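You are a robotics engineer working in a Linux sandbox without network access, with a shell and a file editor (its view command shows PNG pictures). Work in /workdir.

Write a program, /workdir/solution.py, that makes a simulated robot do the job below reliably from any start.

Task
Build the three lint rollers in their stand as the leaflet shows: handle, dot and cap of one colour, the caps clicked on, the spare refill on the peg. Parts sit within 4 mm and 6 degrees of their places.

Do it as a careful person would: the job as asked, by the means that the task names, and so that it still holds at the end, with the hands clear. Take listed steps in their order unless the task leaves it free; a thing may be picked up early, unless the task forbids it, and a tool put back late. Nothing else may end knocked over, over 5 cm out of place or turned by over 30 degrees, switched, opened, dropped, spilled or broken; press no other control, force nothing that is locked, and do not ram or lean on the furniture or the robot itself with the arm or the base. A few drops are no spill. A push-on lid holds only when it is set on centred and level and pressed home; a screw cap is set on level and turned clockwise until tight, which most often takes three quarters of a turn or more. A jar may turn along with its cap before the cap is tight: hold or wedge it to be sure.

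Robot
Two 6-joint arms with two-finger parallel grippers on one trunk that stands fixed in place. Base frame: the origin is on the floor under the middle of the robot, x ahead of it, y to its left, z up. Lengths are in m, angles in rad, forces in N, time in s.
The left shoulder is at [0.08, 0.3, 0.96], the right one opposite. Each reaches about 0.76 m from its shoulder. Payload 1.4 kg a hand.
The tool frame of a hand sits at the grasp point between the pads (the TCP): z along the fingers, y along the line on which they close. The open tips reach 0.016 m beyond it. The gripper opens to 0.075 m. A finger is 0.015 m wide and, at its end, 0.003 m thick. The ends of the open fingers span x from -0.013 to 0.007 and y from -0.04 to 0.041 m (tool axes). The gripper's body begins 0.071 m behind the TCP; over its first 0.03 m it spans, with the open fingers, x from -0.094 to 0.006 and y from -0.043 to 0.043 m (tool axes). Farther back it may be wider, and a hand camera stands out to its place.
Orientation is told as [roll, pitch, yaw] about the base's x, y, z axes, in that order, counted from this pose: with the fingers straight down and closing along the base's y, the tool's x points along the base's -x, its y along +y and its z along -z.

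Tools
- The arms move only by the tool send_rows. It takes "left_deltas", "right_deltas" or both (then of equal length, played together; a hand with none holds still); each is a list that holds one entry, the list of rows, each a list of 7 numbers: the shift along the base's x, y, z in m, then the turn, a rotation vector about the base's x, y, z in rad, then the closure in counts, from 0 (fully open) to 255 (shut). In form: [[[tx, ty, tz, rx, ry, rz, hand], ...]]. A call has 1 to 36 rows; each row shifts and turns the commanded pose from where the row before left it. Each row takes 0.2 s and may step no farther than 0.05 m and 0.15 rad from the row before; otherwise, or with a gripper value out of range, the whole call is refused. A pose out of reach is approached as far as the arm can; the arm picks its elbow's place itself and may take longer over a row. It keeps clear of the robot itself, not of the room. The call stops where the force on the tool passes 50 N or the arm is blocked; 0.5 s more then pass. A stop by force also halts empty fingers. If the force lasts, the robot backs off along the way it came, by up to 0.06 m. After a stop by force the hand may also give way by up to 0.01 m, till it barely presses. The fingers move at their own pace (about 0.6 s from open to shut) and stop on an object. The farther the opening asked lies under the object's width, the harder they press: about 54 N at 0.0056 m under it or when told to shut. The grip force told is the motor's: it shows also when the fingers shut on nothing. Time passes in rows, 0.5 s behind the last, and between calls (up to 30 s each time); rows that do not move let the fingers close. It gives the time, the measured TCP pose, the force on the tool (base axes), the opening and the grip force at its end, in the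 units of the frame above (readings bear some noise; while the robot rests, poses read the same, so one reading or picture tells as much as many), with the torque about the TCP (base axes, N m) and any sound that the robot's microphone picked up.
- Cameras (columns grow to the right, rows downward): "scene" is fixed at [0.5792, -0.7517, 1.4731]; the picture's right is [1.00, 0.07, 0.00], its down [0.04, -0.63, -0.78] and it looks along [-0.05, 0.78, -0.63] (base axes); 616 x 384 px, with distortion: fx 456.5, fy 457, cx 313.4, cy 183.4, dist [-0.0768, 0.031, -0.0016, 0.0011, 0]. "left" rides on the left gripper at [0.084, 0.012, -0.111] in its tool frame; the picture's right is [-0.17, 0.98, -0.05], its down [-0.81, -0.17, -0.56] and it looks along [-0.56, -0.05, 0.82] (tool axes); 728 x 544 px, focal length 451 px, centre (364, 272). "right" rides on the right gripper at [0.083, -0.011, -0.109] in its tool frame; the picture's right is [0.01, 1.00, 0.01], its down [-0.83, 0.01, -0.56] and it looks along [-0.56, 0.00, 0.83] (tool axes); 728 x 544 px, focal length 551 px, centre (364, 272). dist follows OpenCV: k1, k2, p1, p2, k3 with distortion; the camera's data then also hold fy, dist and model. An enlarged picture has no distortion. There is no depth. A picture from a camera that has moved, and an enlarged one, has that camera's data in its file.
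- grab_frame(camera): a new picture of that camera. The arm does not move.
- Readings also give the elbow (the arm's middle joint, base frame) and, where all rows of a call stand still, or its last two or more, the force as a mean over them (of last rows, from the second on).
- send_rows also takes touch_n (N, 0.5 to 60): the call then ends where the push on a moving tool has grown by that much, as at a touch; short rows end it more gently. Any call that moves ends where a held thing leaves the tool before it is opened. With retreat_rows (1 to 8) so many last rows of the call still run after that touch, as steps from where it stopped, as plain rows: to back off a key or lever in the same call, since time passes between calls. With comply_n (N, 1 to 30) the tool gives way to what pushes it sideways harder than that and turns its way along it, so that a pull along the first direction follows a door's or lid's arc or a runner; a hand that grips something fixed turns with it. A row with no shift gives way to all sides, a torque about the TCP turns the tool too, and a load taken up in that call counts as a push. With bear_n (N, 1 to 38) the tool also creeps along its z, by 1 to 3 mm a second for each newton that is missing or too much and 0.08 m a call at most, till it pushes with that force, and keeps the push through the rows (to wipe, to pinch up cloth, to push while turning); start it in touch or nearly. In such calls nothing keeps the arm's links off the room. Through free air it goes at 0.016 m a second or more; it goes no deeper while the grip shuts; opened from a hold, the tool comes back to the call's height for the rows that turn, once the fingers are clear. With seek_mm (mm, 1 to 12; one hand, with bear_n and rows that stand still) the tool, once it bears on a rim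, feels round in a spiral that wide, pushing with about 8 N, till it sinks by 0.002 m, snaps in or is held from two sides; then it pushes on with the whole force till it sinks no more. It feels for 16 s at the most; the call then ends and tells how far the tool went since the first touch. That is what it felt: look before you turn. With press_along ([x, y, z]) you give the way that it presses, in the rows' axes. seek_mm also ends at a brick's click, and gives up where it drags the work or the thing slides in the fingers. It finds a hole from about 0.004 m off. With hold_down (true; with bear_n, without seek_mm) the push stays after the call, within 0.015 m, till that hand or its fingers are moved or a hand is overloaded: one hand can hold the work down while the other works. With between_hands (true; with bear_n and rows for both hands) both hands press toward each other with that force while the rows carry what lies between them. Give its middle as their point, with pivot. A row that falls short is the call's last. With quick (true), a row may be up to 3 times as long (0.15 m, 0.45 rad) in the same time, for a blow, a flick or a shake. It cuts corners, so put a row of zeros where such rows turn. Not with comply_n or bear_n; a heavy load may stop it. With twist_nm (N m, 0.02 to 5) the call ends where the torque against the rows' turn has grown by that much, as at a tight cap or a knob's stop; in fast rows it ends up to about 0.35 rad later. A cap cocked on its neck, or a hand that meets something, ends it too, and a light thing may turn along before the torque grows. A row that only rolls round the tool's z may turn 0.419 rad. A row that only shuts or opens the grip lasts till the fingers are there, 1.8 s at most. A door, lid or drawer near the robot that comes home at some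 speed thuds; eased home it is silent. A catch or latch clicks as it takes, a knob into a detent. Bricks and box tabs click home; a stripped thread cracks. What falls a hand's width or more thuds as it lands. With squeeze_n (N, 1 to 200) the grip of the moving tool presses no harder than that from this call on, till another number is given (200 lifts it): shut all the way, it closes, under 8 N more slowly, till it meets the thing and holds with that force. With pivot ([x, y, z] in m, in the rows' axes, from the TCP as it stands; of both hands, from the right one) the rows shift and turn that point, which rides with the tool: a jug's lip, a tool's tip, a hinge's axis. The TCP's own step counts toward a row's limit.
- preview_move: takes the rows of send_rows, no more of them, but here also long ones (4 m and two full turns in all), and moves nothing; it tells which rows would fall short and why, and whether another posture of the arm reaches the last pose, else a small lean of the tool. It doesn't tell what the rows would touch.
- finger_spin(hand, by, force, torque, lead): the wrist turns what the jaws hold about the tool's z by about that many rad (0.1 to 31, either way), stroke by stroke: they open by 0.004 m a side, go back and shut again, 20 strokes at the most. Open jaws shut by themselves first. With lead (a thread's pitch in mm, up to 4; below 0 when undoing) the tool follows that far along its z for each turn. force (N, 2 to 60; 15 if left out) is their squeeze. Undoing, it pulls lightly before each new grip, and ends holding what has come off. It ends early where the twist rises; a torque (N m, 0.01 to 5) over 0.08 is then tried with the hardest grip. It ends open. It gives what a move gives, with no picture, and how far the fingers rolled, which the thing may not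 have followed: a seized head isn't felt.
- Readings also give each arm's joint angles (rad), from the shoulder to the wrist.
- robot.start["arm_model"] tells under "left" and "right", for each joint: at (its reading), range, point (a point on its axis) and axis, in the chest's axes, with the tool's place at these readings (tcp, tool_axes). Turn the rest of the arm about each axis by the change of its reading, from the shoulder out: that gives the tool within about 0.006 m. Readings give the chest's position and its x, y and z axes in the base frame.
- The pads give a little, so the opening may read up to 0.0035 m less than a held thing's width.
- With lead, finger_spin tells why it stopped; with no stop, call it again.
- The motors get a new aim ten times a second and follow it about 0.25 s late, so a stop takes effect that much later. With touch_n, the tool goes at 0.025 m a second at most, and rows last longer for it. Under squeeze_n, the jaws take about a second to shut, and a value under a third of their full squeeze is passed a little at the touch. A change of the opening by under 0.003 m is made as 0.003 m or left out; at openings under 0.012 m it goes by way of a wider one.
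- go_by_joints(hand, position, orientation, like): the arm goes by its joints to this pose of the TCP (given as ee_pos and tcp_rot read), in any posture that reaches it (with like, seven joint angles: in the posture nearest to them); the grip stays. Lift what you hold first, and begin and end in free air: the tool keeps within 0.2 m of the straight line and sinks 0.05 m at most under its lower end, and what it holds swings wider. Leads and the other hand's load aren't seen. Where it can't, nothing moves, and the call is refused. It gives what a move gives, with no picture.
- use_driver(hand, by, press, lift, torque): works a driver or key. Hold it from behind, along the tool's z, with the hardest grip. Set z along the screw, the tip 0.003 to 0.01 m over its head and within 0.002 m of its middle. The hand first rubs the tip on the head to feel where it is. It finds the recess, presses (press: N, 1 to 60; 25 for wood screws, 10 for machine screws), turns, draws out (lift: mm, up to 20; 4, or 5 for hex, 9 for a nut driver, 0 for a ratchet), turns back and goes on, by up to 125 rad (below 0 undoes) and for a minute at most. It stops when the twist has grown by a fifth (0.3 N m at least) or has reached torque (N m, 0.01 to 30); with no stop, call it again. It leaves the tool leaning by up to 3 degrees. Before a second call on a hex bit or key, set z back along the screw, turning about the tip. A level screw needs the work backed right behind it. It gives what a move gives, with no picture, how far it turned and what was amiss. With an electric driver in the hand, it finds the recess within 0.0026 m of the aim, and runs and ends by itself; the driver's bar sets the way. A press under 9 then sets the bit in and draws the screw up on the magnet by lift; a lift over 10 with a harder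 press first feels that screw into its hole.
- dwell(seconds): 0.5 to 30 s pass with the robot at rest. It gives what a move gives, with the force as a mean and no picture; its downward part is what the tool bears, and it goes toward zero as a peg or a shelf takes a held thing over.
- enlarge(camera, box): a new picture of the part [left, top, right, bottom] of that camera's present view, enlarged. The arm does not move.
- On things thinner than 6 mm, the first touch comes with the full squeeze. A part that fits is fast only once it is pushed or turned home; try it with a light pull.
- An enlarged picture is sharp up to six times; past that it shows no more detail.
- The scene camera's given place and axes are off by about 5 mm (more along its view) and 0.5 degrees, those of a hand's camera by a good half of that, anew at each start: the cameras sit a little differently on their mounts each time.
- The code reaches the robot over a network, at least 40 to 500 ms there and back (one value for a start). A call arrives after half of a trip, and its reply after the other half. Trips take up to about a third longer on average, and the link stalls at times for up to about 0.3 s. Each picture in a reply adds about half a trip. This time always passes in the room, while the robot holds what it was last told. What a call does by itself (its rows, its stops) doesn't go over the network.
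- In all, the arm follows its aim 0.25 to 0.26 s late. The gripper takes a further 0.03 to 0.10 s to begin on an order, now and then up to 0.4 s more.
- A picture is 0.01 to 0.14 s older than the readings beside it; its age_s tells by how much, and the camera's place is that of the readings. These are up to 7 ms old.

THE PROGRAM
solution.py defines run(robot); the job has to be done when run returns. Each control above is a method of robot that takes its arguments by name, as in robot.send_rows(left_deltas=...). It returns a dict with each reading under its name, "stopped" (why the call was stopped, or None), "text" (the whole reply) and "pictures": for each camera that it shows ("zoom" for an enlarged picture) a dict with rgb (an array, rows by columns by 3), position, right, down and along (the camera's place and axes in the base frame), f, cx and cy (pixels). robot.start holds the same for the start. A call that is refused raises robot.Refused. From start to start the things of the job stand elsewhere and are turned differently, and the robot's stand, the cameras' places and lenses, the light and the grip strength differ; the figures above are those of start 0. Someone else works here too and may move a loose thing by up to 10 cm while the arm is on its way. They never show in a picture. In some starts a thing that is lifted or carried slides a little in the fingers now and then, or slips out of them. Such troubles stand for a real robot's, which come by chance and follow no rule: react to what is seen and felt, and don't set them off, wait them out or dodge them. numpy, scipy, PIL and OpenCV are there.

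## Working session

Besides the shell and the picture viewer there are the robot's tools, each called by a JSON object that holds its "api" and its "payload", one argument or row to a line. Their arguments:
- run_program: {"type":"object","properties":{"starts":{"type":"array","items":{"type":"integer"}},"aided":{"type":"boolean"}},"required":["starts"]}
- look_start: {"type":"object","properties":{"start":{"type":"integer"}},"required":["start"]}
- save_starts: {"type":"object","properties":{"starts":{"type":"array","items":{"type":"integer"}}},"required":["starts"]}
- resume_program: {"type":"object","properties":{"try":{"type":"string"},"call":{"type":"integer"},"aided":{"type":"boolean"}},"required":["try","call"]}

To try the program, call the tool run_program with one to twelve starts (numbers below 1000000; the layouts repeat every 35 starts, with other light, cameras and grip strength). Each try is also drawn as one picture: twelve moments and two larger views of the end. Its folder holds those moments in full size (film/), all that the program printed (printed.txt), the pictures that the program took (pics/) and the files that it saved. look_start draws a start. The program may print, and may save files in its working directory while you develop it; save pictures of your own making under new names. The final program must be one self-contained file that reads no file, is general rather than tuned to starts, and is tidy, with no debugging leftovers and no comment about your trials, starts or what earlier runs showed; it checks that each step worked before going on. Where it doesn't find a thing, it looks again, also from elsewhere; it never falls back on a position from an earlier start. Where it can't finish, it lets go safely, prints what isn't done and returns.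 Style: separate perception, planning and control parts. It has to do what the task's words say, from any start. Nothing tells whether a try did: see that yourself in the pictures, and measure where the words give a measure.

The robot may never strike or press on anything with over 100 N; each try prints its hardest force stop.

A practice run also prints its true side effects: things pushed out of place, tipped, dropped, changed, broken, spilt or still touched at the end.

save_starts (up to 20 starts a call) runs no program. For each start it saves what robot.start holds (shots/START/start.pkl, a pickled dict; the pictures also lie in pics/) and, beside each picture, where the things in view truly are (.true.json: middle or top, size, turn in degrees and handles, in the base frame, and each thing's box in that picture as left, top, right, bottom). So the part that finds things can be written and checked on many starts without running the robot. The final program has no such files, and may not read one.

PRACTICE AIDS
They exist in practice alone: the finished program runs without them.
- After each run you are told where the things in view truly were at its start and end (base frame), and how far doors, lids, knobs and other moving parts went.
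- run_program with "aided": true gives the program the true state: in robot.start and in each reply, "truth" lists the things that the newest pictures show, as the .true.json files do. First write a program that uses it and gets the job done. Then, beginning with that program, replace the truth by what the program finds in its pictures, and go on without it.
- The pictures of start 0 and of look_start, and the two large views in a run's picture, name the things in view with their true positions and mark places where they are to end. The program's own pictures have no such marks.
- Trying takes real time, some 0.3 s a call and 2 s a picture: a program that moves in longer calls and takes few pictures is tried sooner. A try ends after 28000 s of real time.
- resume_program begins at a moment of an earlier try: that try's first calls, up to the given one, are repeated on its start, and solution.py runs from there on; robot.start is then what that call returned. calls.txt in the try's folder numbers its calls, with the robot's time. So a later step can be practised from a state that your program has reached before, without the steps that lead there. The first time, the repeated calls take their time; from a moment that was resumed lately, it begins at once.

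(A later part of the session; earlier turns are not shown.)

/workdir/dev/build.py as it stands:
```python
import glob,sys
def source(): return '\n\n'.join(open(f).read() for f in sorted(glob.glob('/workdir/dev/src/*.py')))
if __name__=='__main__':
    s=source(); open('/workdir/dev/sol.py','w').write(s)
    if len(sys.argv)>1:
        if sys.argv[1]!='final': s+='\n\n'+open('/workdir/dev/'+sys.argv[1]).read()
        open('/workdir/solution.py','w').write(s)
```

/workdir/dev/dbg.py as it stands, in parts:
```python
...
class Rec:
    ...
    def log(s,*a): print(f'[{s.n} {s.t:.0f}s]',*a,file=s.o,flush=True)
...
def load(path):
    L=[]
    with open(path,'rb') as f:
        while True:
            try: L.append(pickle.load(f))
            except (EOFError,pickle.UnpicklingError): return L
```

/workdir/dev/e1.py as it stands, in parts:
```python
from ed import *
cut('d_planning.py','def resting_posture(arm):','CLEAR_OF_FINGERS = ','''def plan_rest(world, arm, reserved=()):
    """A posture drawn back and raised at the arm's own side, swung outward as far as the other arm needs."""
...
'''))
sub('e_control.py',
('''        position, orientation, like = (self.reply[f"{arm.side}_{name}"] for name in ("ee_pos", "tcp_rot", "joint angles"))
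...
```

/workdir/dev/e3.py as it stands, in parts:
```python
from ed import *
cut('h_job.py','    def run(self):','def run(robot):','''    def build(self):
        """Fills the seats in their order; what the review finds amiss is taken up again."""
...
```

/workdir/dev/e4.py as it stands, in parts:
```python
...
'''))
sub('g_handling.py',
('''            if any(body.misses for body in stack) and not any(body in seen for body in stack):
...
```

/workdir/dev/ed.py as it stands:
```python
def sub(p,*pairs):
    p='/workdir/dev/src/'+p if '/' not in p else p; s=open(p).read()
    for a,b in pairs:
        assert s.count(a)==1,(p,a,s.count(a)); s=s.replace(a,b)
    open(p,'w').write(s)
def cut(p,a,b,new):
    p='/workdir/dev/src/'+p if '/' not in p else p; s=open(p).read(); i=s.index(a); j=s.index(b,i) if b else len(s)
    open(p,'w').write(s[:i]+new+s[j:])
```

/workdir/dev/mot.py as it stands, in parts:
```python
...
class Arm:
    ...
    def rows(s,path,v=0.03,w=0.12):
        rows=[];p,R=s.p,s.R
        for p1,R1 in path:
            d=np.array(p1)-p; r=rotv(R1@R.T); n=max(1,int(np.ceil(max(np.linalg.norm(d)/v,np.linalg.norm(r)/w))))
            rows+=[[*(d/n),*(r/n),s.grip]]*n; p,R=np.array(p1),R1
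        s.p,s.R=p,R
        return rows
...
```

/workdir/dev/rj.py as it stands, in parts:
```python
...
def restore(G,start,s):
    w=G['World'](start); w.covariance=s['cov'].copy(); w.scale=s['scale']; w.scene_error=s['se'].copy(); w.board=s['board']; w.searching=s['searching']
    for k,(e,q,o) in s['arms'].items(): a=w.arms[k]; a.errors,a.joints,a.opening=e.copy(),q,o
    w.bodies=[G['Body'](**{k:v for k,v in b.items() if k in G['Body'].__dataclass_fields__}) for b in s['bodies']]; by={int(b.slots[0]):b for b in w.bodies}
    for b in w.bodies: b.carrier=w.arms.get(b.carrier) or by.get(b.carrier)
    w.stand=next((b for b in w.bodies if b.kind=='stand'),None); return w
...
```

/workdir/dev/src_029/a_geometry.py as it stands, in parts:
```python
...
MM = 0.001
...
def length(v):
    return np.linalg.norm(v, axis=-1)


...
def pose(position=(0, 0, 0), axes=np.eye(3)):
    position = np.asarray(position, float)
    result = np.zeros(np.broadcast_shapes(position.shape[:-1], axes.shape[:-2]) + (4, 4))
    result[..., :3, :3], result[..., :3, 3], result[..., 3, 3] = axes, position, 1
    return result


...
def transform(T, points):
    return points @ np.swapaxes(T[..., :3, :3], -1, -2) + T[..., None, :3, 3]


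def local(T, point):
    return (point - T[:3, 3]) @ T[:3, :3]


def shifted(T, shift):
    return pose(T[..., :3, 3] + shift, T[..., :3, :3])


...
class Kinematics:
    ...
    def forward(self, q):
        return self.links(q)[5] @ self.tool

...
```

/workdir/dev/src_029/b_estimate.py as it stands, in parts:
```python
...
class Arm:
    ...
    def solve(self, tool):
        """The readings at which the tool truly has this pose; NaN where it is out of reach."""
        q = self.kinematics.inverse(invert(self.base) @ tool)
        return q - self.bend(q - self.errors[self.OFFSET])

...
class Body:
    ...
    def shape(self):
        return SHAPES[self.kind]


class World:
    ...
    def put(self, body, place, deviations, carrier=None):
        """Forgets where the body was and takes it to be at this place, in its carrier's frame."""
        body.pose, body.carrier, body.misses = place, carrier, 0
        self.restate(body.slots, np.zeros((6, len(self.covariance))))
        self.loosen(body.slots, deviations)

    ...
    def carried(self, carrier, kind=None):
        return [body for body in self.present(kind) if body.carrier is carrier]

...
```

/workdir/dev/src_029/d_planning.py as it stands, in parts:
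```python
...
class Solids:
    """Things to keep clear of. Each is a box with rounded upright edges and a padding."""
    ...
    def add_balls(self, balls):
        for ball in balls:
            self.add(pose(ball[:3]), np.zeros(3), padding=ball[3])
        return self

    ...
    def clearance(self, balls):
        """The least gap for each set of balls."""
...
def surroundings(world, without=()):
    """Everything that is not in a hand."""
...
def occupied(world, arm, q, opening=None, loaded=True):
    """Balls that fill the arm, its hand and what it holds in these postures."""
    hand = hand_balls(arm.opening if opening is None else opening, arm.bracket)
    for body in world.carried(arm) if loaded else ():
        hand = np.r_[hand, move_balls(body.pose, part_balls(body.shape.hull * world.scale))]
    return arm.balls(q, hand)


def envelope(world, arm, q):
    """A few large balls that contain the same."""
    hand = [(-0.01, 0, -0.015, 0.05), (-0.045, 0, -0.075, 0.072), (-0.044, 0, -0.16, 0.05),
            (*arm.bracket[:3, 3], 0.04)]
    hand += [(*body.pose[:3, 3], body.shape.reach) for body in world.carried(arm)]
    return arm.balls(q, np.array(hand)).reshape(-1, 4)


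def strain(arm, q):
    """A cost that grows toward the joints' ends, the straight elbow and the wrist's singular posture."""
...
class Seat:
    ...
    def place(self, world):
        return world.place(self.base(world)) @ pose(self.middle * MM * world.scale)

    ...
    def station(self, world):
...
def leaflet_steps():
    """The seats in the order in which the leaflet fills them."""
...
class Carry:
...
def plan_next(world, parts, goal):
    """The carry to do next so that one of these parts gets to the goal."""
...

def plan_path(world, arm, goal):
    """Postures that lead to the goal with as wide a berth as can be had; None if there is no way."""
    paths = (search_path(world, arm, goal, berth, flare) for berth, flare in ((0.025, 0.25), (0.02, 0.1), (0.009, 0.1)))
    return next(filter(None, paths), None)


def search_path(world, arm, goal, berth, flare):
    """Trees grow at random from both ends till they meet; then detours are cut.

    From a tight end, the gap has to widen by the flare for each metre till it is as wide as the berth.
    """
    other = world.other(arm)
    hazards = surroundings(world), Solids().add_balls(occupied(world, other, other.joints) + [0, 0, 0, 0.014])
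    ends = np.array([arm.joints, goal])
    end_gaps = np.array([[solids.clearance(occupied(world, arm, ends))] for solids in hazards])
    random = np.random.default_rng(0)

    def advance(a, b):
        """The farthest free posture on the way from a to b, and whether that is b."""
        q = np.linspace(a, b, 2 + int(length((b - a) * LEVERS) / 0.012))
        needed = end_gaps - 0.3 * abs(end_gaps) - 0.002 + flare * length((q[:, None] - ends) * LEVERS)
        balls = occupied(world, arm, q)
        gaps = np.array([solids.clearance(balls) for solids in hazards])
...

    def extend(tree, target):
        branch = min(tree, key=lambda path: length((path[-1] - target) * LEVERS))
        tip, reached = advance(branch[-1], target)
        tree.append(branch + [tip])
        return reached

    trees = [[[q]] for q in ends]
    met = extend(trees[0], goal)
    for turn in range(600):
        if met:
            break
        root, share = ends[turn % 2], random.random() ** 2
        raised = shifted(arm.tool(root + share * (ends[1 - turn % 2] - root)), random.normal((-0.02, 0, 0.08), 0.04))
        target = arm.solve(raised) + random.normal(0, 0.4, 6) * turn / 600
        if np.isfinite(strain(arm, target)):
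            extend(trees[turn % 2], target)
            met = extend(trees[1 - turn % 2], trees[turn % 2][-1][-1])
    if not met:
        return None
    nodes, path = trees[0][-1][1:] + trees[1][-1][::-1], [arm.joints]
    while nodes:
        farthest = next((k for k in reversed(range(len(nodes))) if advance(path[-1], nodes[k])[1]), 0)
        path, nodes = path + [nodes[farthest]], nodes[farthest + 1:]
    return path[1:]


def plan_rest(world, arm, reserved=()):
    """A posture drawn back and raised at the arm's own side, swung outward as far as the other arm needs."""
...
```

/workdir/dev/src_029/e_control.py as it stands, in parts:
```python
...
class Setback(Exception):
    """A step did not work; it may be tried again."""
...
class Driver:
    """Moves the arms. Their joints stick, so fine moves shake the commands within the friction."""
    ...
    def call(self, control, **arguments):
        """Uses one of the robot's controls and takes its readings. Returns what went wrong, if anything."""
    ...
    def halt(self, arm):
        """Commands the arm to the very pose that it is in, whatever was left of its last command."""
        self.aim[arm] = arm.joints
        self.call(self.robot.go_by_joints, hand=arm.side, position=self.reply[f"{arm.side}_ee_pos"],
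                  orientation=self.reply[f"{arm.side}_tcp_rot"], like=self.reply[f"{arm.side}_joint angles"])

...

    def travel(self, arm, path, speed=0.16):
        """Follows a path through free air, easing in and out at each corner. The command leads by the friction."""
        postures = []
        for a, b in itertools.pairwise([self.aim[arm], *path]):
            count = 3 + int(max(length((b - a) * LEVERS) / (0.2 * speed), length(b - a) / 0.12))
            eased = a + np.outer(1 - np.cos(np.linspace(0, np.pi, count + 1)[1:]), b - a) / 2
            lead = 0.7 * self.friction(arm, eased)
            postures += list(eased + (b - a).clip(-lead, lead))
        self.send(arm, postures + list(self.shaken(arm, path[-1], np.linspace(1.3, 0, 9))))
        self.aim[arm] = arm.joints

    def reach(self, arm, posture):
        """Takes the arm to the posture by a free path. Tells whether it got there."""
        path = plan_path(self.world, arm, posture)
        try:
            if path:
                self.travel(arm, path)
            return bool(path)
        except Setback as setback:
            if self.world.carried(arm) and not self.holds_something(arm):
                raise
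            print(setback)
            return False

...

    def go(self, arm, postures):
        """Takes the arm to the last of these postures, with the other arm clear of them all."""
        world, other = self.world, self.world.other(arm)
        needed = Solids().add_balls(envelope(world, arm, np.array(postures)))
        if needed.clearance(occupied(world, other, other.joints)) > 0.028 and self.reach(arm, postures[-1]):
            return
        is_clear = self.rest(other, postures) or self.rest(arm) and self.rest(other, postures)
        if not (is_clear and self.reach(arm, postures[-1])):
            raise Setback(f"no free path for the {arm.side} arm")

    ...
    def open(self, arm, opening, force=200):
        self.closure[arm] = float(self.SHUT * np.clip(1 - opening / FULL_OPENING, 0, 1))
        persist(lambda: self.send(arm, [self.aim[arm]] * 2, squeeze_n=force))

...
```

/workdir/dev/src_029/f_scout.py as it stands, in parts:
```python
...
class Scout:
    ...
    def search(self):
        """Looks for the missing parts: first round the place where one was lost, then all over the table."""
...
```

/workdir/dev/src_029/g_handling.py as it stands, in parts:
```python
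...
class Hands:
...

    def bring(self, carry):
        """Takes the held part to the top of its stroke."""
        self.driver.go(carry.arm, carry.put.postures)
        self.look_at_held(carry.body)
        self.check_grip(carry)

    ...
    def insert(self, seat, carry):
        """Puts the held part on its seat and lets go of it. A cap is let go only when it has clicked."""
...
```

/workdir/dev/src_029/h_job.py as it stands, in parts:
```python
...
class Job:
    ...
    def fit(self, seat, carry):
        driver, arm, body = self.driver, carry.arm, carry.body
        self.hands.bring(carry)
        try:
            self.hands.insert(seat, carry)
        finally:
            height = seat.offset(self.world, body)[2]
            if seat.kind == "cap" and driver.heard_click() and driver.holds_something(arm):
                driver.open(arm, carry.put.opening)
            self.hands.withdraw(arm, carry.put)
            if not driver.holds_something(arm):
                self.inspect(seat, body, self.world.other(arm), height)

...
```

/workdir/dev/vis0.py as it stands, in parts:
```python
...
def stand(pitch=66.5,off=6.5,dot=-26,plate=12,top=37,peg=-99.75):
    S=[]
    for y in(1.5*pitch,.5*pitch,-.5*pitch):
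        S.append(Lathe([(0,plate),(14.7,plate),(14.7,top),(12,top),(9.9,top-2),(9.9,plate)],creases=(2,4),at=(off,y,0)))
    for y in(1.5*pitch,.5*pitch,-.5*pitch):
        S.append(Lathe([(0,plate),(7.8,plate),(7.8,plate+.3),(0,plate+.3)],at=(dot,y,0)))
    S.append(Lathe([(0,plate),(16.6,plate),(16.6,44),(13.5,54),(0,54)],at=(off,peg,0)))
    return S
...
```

```bash
cd /workdir/dev; export OMP_NUM_THREADS=1 OPENBLAS_NUM_THREADS=1; python3 - <<'E'
from ed import *
cut('d_planning.py','def plan_path(','def search_path(','''LANE = -0.08  # where parts are carried, ahead of the stand's middle


def plan_lane(world, carry):
    """Stages that keep the held part low and before the stand, within reach if it falls, till it is by its seat."""
    arm, body, goal, solids = carry.arm, carry.body, carry.put.postures[-1], surroundings(world)
    start, end = (local(world.stand.pose, (arm.tool(q) @ body.pose)[:3, 3]) for q in (arm.joints, goal))
    heights, stages = np.linspace(body.shape.top + 0.055, end[2], 8), []
    corners = ((0.5, np.clip(start[1], -0.19, 0.19), heights), (1, end[1], heights), (1, end[1], heights[-1:]))
    for share, aside, choices in corners if length(end - start) > 0.1 else ():
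        tool = arm.tool(arm.joints + share * (goal - arm.joints))
        points = transform(world.stand.pose, np.array([(LANE, aside, height) for height in choices]))
        q = arm.solve(shifted(tool, points - (tool @ body.pose)[:3, 3]))
        is_free = solids.clearance(occupied(world, arm, np.nan_to_num(q))) > 0.027
        stages += list(q[is_free & (strain(arm, q) < 3)][:1])
    return stages


def plan_path(world, arm, goal, stages=()):
    """Postures that lead to the goal, by the stages and with a wide berth if it can be; None if there is no way."""
    path = []
    for ends in map(np.array, itertools.pairwise([arm.joints, *stages, goal])):
        legs = (search_path(world, arm, ends, *room) for room in ((0.025, 0.25), (0.02, 0.1), (0.009, 0.1)))
        leg = next(filter(None, legs), None)
        if leg is None:
            return plan_path(world, arm, goal) if stages else None
        path += leg
    return path


''')
sub('d_planning.py',('def search_path(world, arm, goal, berth, flare):','def search_path(world, arm, ends, berth, flare):'),
('    ends = np.array([arm.joints, goal])\n',''),('met = extend(trees[0], goal)','met = extend(trees[0], ends[1])'),
('trees[1][-1][::-1], [arm.joints]','trees[1][-1][::-1], [ends[0]]'))
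sub('e_control.py',('''    def reach(self, arm, posture):''','''    def reach(self, arm, posture, stages=()):'''),
('plan_path(self.world, arm, posture)','plan_path(self.world, arm, posture, stages)'),
('''                self.travel(arm, path)
''','''                self.travel(arm, path, 0.11 if self.world.carried(arm) else 0.16)
'''),('def travel(self, arm, path, speed=0.16):','def travel(self, arm, path, speed):'),
('''    def go(self, arm, postures):
        """Takes the arm to the last of these postures, with the other arm clear of them all."""
        world, other = self.world, self.world.other(arm)
        needed = Solids().add_balls(envelope(world, arm, np.array(postures)))
        if needed.clearance(occupied(world, other, other.joints)) > 0.028 and self.reach(arm, postures[-1]):
''','''    def go(self, arm, postures, stages=()):
        """Takes the arm by the stages to the last of these postures, with the other arm clear of them all."""
        world, other, postures = self.world, self.world.other(arm), np.array([*stages, *postures])
        needed = Solids().add_balls(envelope(world, arm, postures))
        if needed.clearance(occupied(world, other, other.joints)) > 0.028 and self.reach(arm, postures[-1], stages):
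'''),('if not (is_clear and self.reach(arm, postures[-1])):','if not (is_clear and self.reach(arm, postures[-1], stages)):'))
sub('g_handling.py',('def bring(self, carry):','def bring(self, carry, stages=()):'),('self.driver.go(carry.arm, carry.put.postures)\n','self.driver.go(carry.arm, carry.put.postures, stages)\n'))
sub('h_job.py',('self.hands.bring(carry)','self.hands.bring(carry, plan_lane(self.world, carry))'))
E
python3 build.py; grep -n "def search_path" -B3 -A3 src/d_planning.py
cat > ln.py <<'E'
"""plots the carried parts' routes (old: grey, lane: colour) from logged states"""
from at import *
import re,time
tiles=[]
for d in sys.argv[1:]:
    st=pickle.load(open(d+'/log.pkl','rb'))[2]; S=dict(dbg.load(d+'/snaps.pkl')); im=np.full((520,520,3),255,np.uint8); seat=None; o=[]
    top=lambda p:(int(260-p[1]*600),int(150-p[0]*600)); front=lambda p:(int(260-p[1]*600),int(510-p[2]*500))
    cv2.rectangle(im,top((.04,.134)),top((-.04,-.134)),(0,0,0)); cv2.line(im,top((-.235,.5)),top((-.235,-.5)),(0,0,0)); cv2.line(im,front((0,.5,0)),front((0,-.5,0)),(0,0,0))
    for l in open(d+'/out.txt'):
        if 'FILL' in l: seat=l.split('FILL ')[1].strip()
        if 'take None' in l and 'GOAL' in l:
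            n=int(re.match(r'\[(\d+)',l).group(1)); w=rj.restore(vars(sol),st,S[-n]); seats=leaflet_steps()
            for s in seats[:3]: s.part=next((h for h in w.carried(w.stand,'handle') if abs(h.pose[1,3]-s.middle[1]*MM)<.02),None)
            b=next(b for b in w.bodies if isinstance(b.carrier,Arm)); c=plan_next(w,[b],next(s for s in seats if s.name==seat).station(w)); a=c.arm
            t0=time.time(); stg=plan_lane(w,c); w.other(a).joints=plan_rest(w,w.other(a),[*stg,*c.put.postures])
            for stages,col in (([],(190,190,190)),(stg,{'h':(0,120,255),'d':(0,0,0),'r':(0,160,0),'c':(255,0,0)}[b.kind[0]])):
                t0=time.time(); P=plan_path(w,a,c.put.postures[-1],stages); q=np.concatenate([np.linspace(u,v,15) for u,v in itertools.pairwise([a.joints,*P])])
                pts=local(w.stand.pose,(a.tool(q)@b.pose)[:,:3,3])
                for f in(top,front): cv2.polylines(im,[np.array([f(p) for p in pts])],False,col,1,cv2.LINE_AA)
            o.append(f'{b.kind[0]}{len(stg)}/{len(P)}/{time.time()-t0:.0f}s')
    print(d[-8:],' '.join(o),flush=True); tiles.append(im)
cv2.imwrite('ln.png',np.hstack(tiles))
E
time python3 ln.py ../runs/028_start{150,134,131}
```

```text
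473-    return path
474-
475-
476:def search_path(world, arm, ends, berth, flare):
477-    """Trees grow at random from both ends till they meet; then detours are cut.
478-
479-    From a tight end, the gap has to widen by the flare for each metre till it is as wide as the berth.
start150 h0/1/0s h1/5/0s h3/5/0s d3/6/0s d3/7/0s d3/6/0s r3/6/0s r3/6/0s r3/5/0s c3/6/0s c3/4/0s c3/6/0s r3/5/0s
start134 h3/4/0s h3/4/0s h3/5/0s d3/6/0s d3/5/0s d3/5/0s r3/6/0s r3/5/0s r3/5/0s c3/5/0s c3/4/0s c3/5/0s r3/5/0s
start131 h3/5/0s h3/5/0s h3/5/0s d3/6/0s d3/6/0s d3/5/0s r3/7/0s r3/7/0s r3/6/0s c3/4/0s c3/4/0s c3/6/0s r3/5/0s
real	0m11.854s
user	0m9.943s
sys	0m0.367s
```

View /workdir/dev/ln.png

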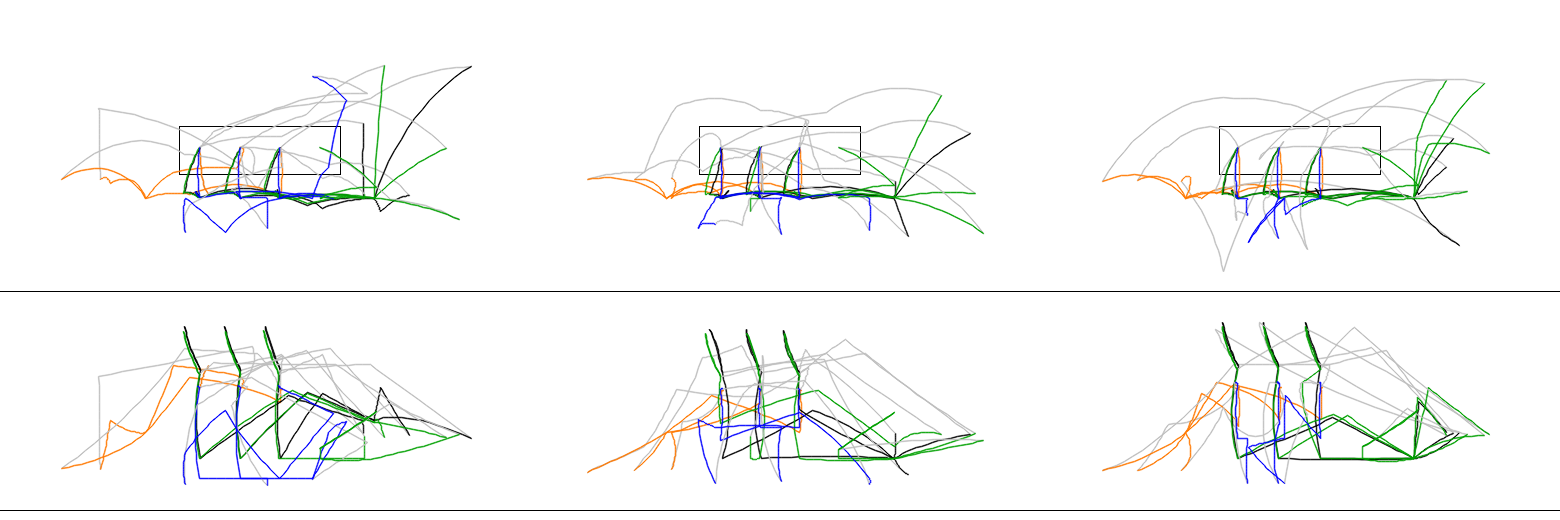

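```bash
cd /workdir/dev; export OMP_NUM_THREADS=1 OPENBLAS_NUM_THREADS=1; python3 - <<'E'
from ed import *
cut('d_planning.py','LANE = ','def plan_path(','''LANE = -0.085  # the line along which parts are carried, in the stand's frame


def plan_lane(world, carry):
    """Stages that keep the held part low and before the stand, within reach if it falls, till it is by its seat."""
    arm, body, goal, solids = carry.arm, carry.body, carry.put.postures[-1], surroundings(world)
    start, end = (local(world.stand.pose, (arm.tool(q) @ body.pose)[:3, 3]) for q in (arm.joints, goal))
    entrance, heights = np.clip(start[1], -0.19, 0.19), np.linspace(body.shape.top + 0.06, end[2] + 0.015, 10)
    corners = [(share, aside, heights) for share, aside in
               np.linspace((1, end[1]), (0.5, entrance), 1 + round(abs(end[1] - entrance) / 0.09))[::-1]]
    stages = []
    for share, aside, choices in [*corners, (1, end[1], heights[-1:])] if length(end - start) > 0.1 else ():
        tool = arm.tool(arm.joints + share * (goal - arm.joints))
        points = transform(world.stand.pose, np.array([(LANE, aside, height) for height in choices]))
        q = arm.solve(shifted(tool, points - (tool @ body.pose)[:3, 3]))
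        is_free = solids.clearance(occupied(world, arm, np.nan_to_num(q))) > 0.029
        stages += list(q[is_free & (strain(arm, q) < 3)][:1])
    return stages


''')
E
python3 build.py; python3 ln.py ../runs/028_start{143,134,133}
```

```text
start143 h4/5/0s h3/4/0s h4/5/0s d5/6/0s d3/5/0s d2/4/0s r5/7/0s r4/6/0s r4/6/0s c3/4/0s c3/4/0s c2/3/0s r3/5/0s
start134 h3/4/0s h4/5/0s h4/5/0s d5/6/0s d4/5/0s d4/6/0s r5/7/0s r2/4/0s r4/6/0s c5/6/0s c2/4/0s c4/6/0s r3/5/0s
start133 h3/4/0s h4/6/0s h4/5/0s d5/6/0s d4/6/0s d4/8/0s r3/5/0s r4/6/0s r4/6/0s c3/4/0s c4/6/0s c3/5/0s r3/5/0s
```

View /workdir/dev/ln.png

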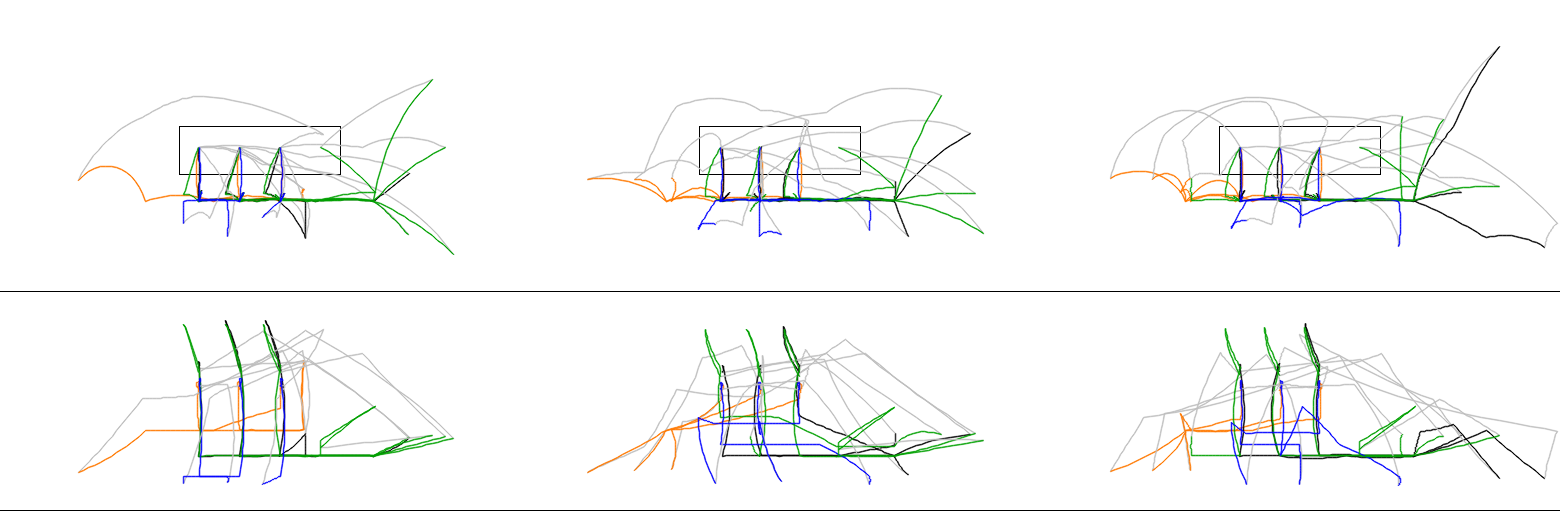

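```bash
cd /workdir/dev; export OMP_NUM_THREADS=1 OPENBLAS_NUM_THREADS=1; sed -i 's/end\[2\] + 0.015, 10)/end[2] + 0.035, 10)/' src/d_planning.py; python3 build.py; python3 ln.py ../runs/028_start{143,134,133,150,131,128}
cat > h7.py <<'E'
import sys; sys.path.insert(0,'/workdir/dev')
def run(robot):
    """test: lets parts fall at a random point of their way to the seat"""
    import hook,os,re
    k=int(re.search(r'start(\d+)',os.getcwd()).group(1)); rnd=np.random.default_rng(k)
    def prepare(job,r):
        picks={int(rnd.integers(3)),int(rnd.integers(3,6)),int(rnd.integers(6,9)),int(rnd.integers(9,13))}; st={}
        send,fit,fill=Driver.send,Job.fit,Job.fill; r.log('DROPS',picks)
        def fitting(s,seat,carry):
            st['i'],st['arm']=job.seats.index(seat),carry.arm
            try: fit(s,seat,carry)
            finally: st.clear()
        def dropping(s,arm,postures,**o):
            if st.get('i') in picks and arm is st['arm'] and not o and s.world.carried(arm):
                picks.remove(st['i']); b=s.world.carried(arm)[0]; p=(arm.tool(np.array(postures[:-9]))@b.pose)[:,:3,3]; d=np.cumsum(length(np.diff(p,axis=0)))
                n=max(int(np.searchsorted(d,rnd.uniform(0,d[-1])))-1,1); cl=255*(1-(arm.opening+(.045 if arm.opening<.01 else .012))/.075)
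                P=arm.kinematics.forward(np.array([s.aim[arm],*postures[:n+3]])); rows=[[*t.tolist(),255. if j<n else cl] for j,t in enumerate(itertools.starmap(twist_between,itertools.pairwise(P)))]
                while rows:
                    m=len(rows)%36 or 36; t=s.call(s.robot.send_rows,**{arm.side+'_deltas':[rows[:m]]}); rows=[] if t else rows[m:]
                r.log('!! DROPPED',st['i'],'at',(local(s.world.board,s.world.place(b)[:3,3])*100).round()); s.halt(arm); send(s,arm,[s.aim[arm]]*2); raise Setback('it left the tool')
            send(s,arm,postures,**o)
        Driver.send,Job.fit=dropping,fitting
    hook.run(robot,globals(),prepare)
E
```

```text
start143 h4/5/0s h3/4/0s h4/5/0s d5/6/0s d3/4/0s d2/3/0s r5/7/0s r4/6/0s r4/6/0s c3/4/0s c3/4/0s c2/3/0s r3/5/0s
start134 h3/4/0s h4/5/0s h4/5/0s d5/6/0s d4/5/0s d4/5/0s r5/6/0s r2/3/0s r4/5/0s c5/6/0s c2/4/0s c4/6/0s r3/5/0s
start133 h3/4/0s h4/6/0s h4/5/0s d5/6/0s d4/6/0s d4/7/0s r3/4/0s r4/5/0s r4/5/0s c3/4/0s c4/5/0s c3/4/0s r3/5/0s
start150 h0/1/0s h2/4/0s h4/5/0s d5/7/0s d4/7/0s d4/5/0s r5/8/0s r4/7/0s r4/6/0s c4/7/0s c3/4/0s c4/6/0s r3/5/0s
start131 h3/5/0s h4/5/0s h4/5/0s d5/6/0s d5/7/0s d4/5/0s r5/8/0s r5/7/0s r4/5/0s c2/3/0s c2/3/0s c3/5/0s r3/5/0s
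start128 h3/5/0s h4/6/0s h4/5/0s d5/6/0s d4/6/0s d4/5/0s r5/6/0s r4/5/0s r4/5/0s c5/6/0s c3/5/0s c2/4/0s r3/5/0s
```

```bash
cd /workdir; md5sum solution.py; ls dev dev/src runs | head -150; diff -r dev/src dev/src_029
```

```text
a2d50faf93c85f38444a701c2628d86e  solution.py
dev:
__pycache__
a4.py
a5.py
a6.py
a7.py
a8.py
aa.py
an1.py
an2.py
an3.py
at.py
ba.pkl
build.py
cam.py
dbg.py
e1.py
e2.py
e3.py
e4.py
ed.py
en.py
ex.py
exp.py
f2.py
f3.py
fc.py
feas.py
h1.py
h2.py
h3.py
h4.py
h5.py
h6.py
h7.py
hook.py
kin.py
lf.png
lf.py
ln.png
ln.py
lu.py
m.png
m115.png
mont.py
mot.py
np.py
pos.py
rj.py
rm.py
rp.py
s1.py
s2.py
s3.py
s4.py
s5.py
se.py
sh.sh
sl.py
sm.sh
sol.py
src
src_012
src_014
src_015
src_017
src_018
src_020
src_021
src_026
src_027
src_028
src_029
t1.py
t2.py
t3.py
t4.py
t5.py
t6.py
tg.py
top.py
tp.py
tr.py
truth.py
tw.py
vis0.py

dev/src:
a_geometry.py
b_estimate.py
c_vision.py
d_planning.py
e_control.py
f_scout.py
g_handling.py
h_job.py

runs:
002_start0
003_start0
004_start0
004_start3
004_start5
005_start0
007_start0
007_start3
008_start0
009_start0
010_start0
010_start17
010_start2
010_start9
011_start10
011_start13
011_start15
011_start18
011_start3
011_start6
012_start0
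012_start6
013_start0
013_start3
013_start6
014_start0
014_start13
014_start2
014_start3
015_start1
015_start10
015_start12
015_start15
015_start16
015_start17
015_start4
015_start5
015_start7
015_start8
015_start9
016_start10
016_start7
016_start8
017_start1
017_start10
017_start11
017_start12
017_start14
017_start15
017_start18
017_start19
017_start4
diff -r dev/src/d_planning.py dev/src_029/d_planning.py
446c446,449
< LANE = -0.085  # the line along which parts are carried, in the stand's frame
---
> def plan_path(world, arm, goal):
>     """Postures that lead to the goal with as wide a berth as can be had; None if there is no way."""
>     paths = (search_path(world, arm, goal, berth, flare) for berth, flare in ((0.025, 0.25), (0.02, 0.1), (0.009, 0.1)))
>     return next(filter(None, paths), None)
449,478c452
< def plan_lane(world, carry):
<     """Stages that keep the held part low and before the stand, within reach if it falls, till it is by its seat."""
<     arm, body, goal, solids = carry.arm, carry.body, carry.put.postures[-1], surroundings(world)
<     start, end = (local(world.stand.pose, (arm.tool(q) @ body.pose)[:3, 3]) for q in (arm.joints, goal))
<     entrance, heights = np.clip(start[1], -0.19, 0.19), np.linspace(body.shape.top + 0.06, end[2] + 0.035, 10)
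<     corners = [(share, aside, heights) for share, aside in
<                np.linspace((1, end[1]), (0.5, entrance), 1 + round(abs(end[1] - entrance) / 0.09))[::-1]]
<     stages = []
<     for share, aside, choices in [*corners, (1, end[1], heights[-1:])] if length(end - start) > 0.1 else ():
<         tool = arm.tool(arm.joints + share * (goal - arm.joints))
<         points = transform(world.stand.pose, np.array([(LANE, aside, height) for height in choices]))
<         q = arm.solve(shifted(tool, points - (tool @ body.pose)[:3, 3]))
<         is_free = solids.clearance(occupied(world, arm, np.nan_to_num(q))) > 0.029
<         stages += list(q[is_free & (strain(arm, q) < 3)][:1])
<     return stages
< 
< 
< def plan_path(world, arm, goal, stages=()):
<     """Postures that lead to the goal, by the stages and with a wide berth if it can be; None if there is no way."""
<     path = []
<     for ends in map(np.array, itertools.pairwise([arm.joints, *stages, goal])):
<         legs = (search_path(world, arm, ends, *room) for room in ((0.025, 0.25), (0.02, 0.1), (0.009, 0.1)))
<         leg = next(filter(None, legs), None)
<         if leg is None:
<             return plan_path(world, arm, goal) if stages else None
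<         path += leg
<     return path
< 
< 
< def search_path(world, arm, ends, berth, flare):
---
> def search_path(world, arm, goal, berth, flare):
484a459
>     ends = np.array([arm.joints, goal])
504c479
<     met = extend(trees[0], ends[1])
---
>     met = extend(trees[0], goal)
516c491
<     nodes, path = trees[0][-1][1:] + trees[1][-1][::-1], [ends[0]]
---
>     nodes, path = trees[0][-1][1:] + trees[1][-1][::-1], [arm.joints]
diff -r dev/src/e_control.py dev/src_029/e_control.py
76c76
<     def travel(self, arm, path, speed):
---
>     def travel(self, arm, path, speed=0.16):
87c87
<     def reach(self, arm, posture, stages=()):
---
>     def reach(self, arm, posture):
89c89
<         path = plan_path(self.world, arm, posture, stages)
---
>         path = plan_path(self.world, arm, posture)
92c92
<                 self.travel(arm, path, 0.11 if self.world.carried(arm) else 0.16)
---
>                 self.travel(arm, path)
105,109c105,109
<     def go(self, arm, postures, stages=()):
<         """Takes the arm by the stages to the last of these postures, with the other arm clear of them all."""
<         world, other, postures = self.world, self.world.other(arm), np.array([*stages, *postures])
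<         needed = Solids().add_balls(envelope(world, arm, postures))
<         if needed.clearance(occupied(world, other, other.joints)) > 0.028 and self.reach(arm, postures[-1], stages):
---
>     def go(self, arm, postures):
>         """Takes the arm to the last of these postures, with the other arm clear of them all."""
>         world, other = self.world, self.world.other(arm)
>         needed = Solids().add_balls(envelope(world, arm, np.array(postures)))
>         if needed.clearance(occupied(world, other, other.joints)) > 0.028 and self.reach(arm, postures[-1]):
112c112
<         if not (is_clear and self.reach(arm, postures[-1], stages)):
---
>         if not (is_clear and self.reach(arm, postures[-1])):
diff -r dev/src/g_handling.py dev/src_029/g_handling.py
80c80
<     def bring(self, carry, stages=()):
---
>     def bring(self, carry):
82c82
<         self.driver.go(carry.arm, carry.put.postures, stages)
---
>         self.driver.go(carry.arm, carry.put.postures)
diff -r dev/src/h_job.py dev/src_029/h_job.py
50c50
<         self.hands.bring(carry, plan_lane(self.world, carry))
---
>         self.hands.bring(carry)
```

```bash
cd /workdir; cat dev/h7.py; cat dev/build.py; cat dev/sm.sh
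```

```text
import sys; sys.path.insert(0,'/workdir/dev')
def run(robot):
    """test: lets parts fall at a random point of their way to the seat"""
    import hook,os,re
    k=int(re.search(r'start(\d+)',os.getcwd()).group(1)); rnd=np.random.default_rng(k)
    def prepare(job,r):
        picks={int(rnd.integers(3)),int(rnd.integers(3,6)),int(rnd.integers(6,9)),int(rnd.integers(9,13))}; st={}
        send,fit,fill=Driver.send,Job.fit,Job.fill; r.log('DROPS',picks)
        def fitting(s,seat,carry):
            st['i'],st['arm']=job.seats.index(seat),carry.arm
            try: fit(s,seat,carry)
            finally: st.clear()
        def dropping(s,arm,postures,**o):
            if st.get('i') in picks and arm is st['arm'] and not o and s.world.carried(arm):
                picks.remove(st['i']); b=s.world.carried(arm)[0]; p=(arm.tool(np.array(postures[:-9]))@b.pose)[:,:3,3]; d=np.cumsum(length(np.diff(p,axis=0)))
                n=max(int(np.searchsorted(d,rnd.uniform(0,d[-1])))-1,1); cl=255*(1-(arm.opening+(.045 if arm.opening<.01 else .012))/.075)
                P=arm.kinematics.forward(np.array([s.aim[arm],*postures[:n+3]])); rows=[[*t.tolist(),255. if j<n else cl] for j,t in enumerate(itertools.starmap(twist_between,itertools.pairwise(P)))]
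                while rows:
                    m=len(rows)%36 or 36; t=s.call(s.robot.send_rows,**{arm.side+'_deltas':[rows[:m]]}); rows=[] if t else rows[m:]
                r.log('!! DROPPED',st['i'],'at',(local(s.world.board,s.world.place(b)[:3,3])*100).round()); s.halt(arm); send(s,arm,[s.aim[arm]]*2); raise Setback('it left the tool')
            send(s,arm,postures,**o)
        Driver.send,Job.fit=dropping,fitting
    hook.run(robot,globals(),prepare)
import glob,sys
def source(): return '\n\n'.join(open(f).read() for f in sorted(glob.glob('/workdir/dev/src/*.py')))
if __name__=='__main__':
    s=source(); open('/workdir/dev/sol.py','w').write(s)
    if len(sys.argv)>1:
        if sys.argv[1]!='final': s+='\n\n'+open('/workdir/dev/'+sys.argv[1]).read()
        open('/workdir/solution.py','w').write(s)
#!/bin/bash
for d in "$@"; do echo "== $d notin $(grep -c NOTIN $d/out.txt) snaps $(grep -c 'snap' $d/out.txt) $(grep END $d/out.txt)"; grep -E "FAILED|PRINT|NOPATH|NOVIEW|FAR|CRASH|!!|NONE|press_again|put_away|let_go|  search" $d/out.txt | grep -v -E "None snap|All parts" | tail -n +2 | cut -c1-130 | awk '!s[$0]++' | head -25; done
```

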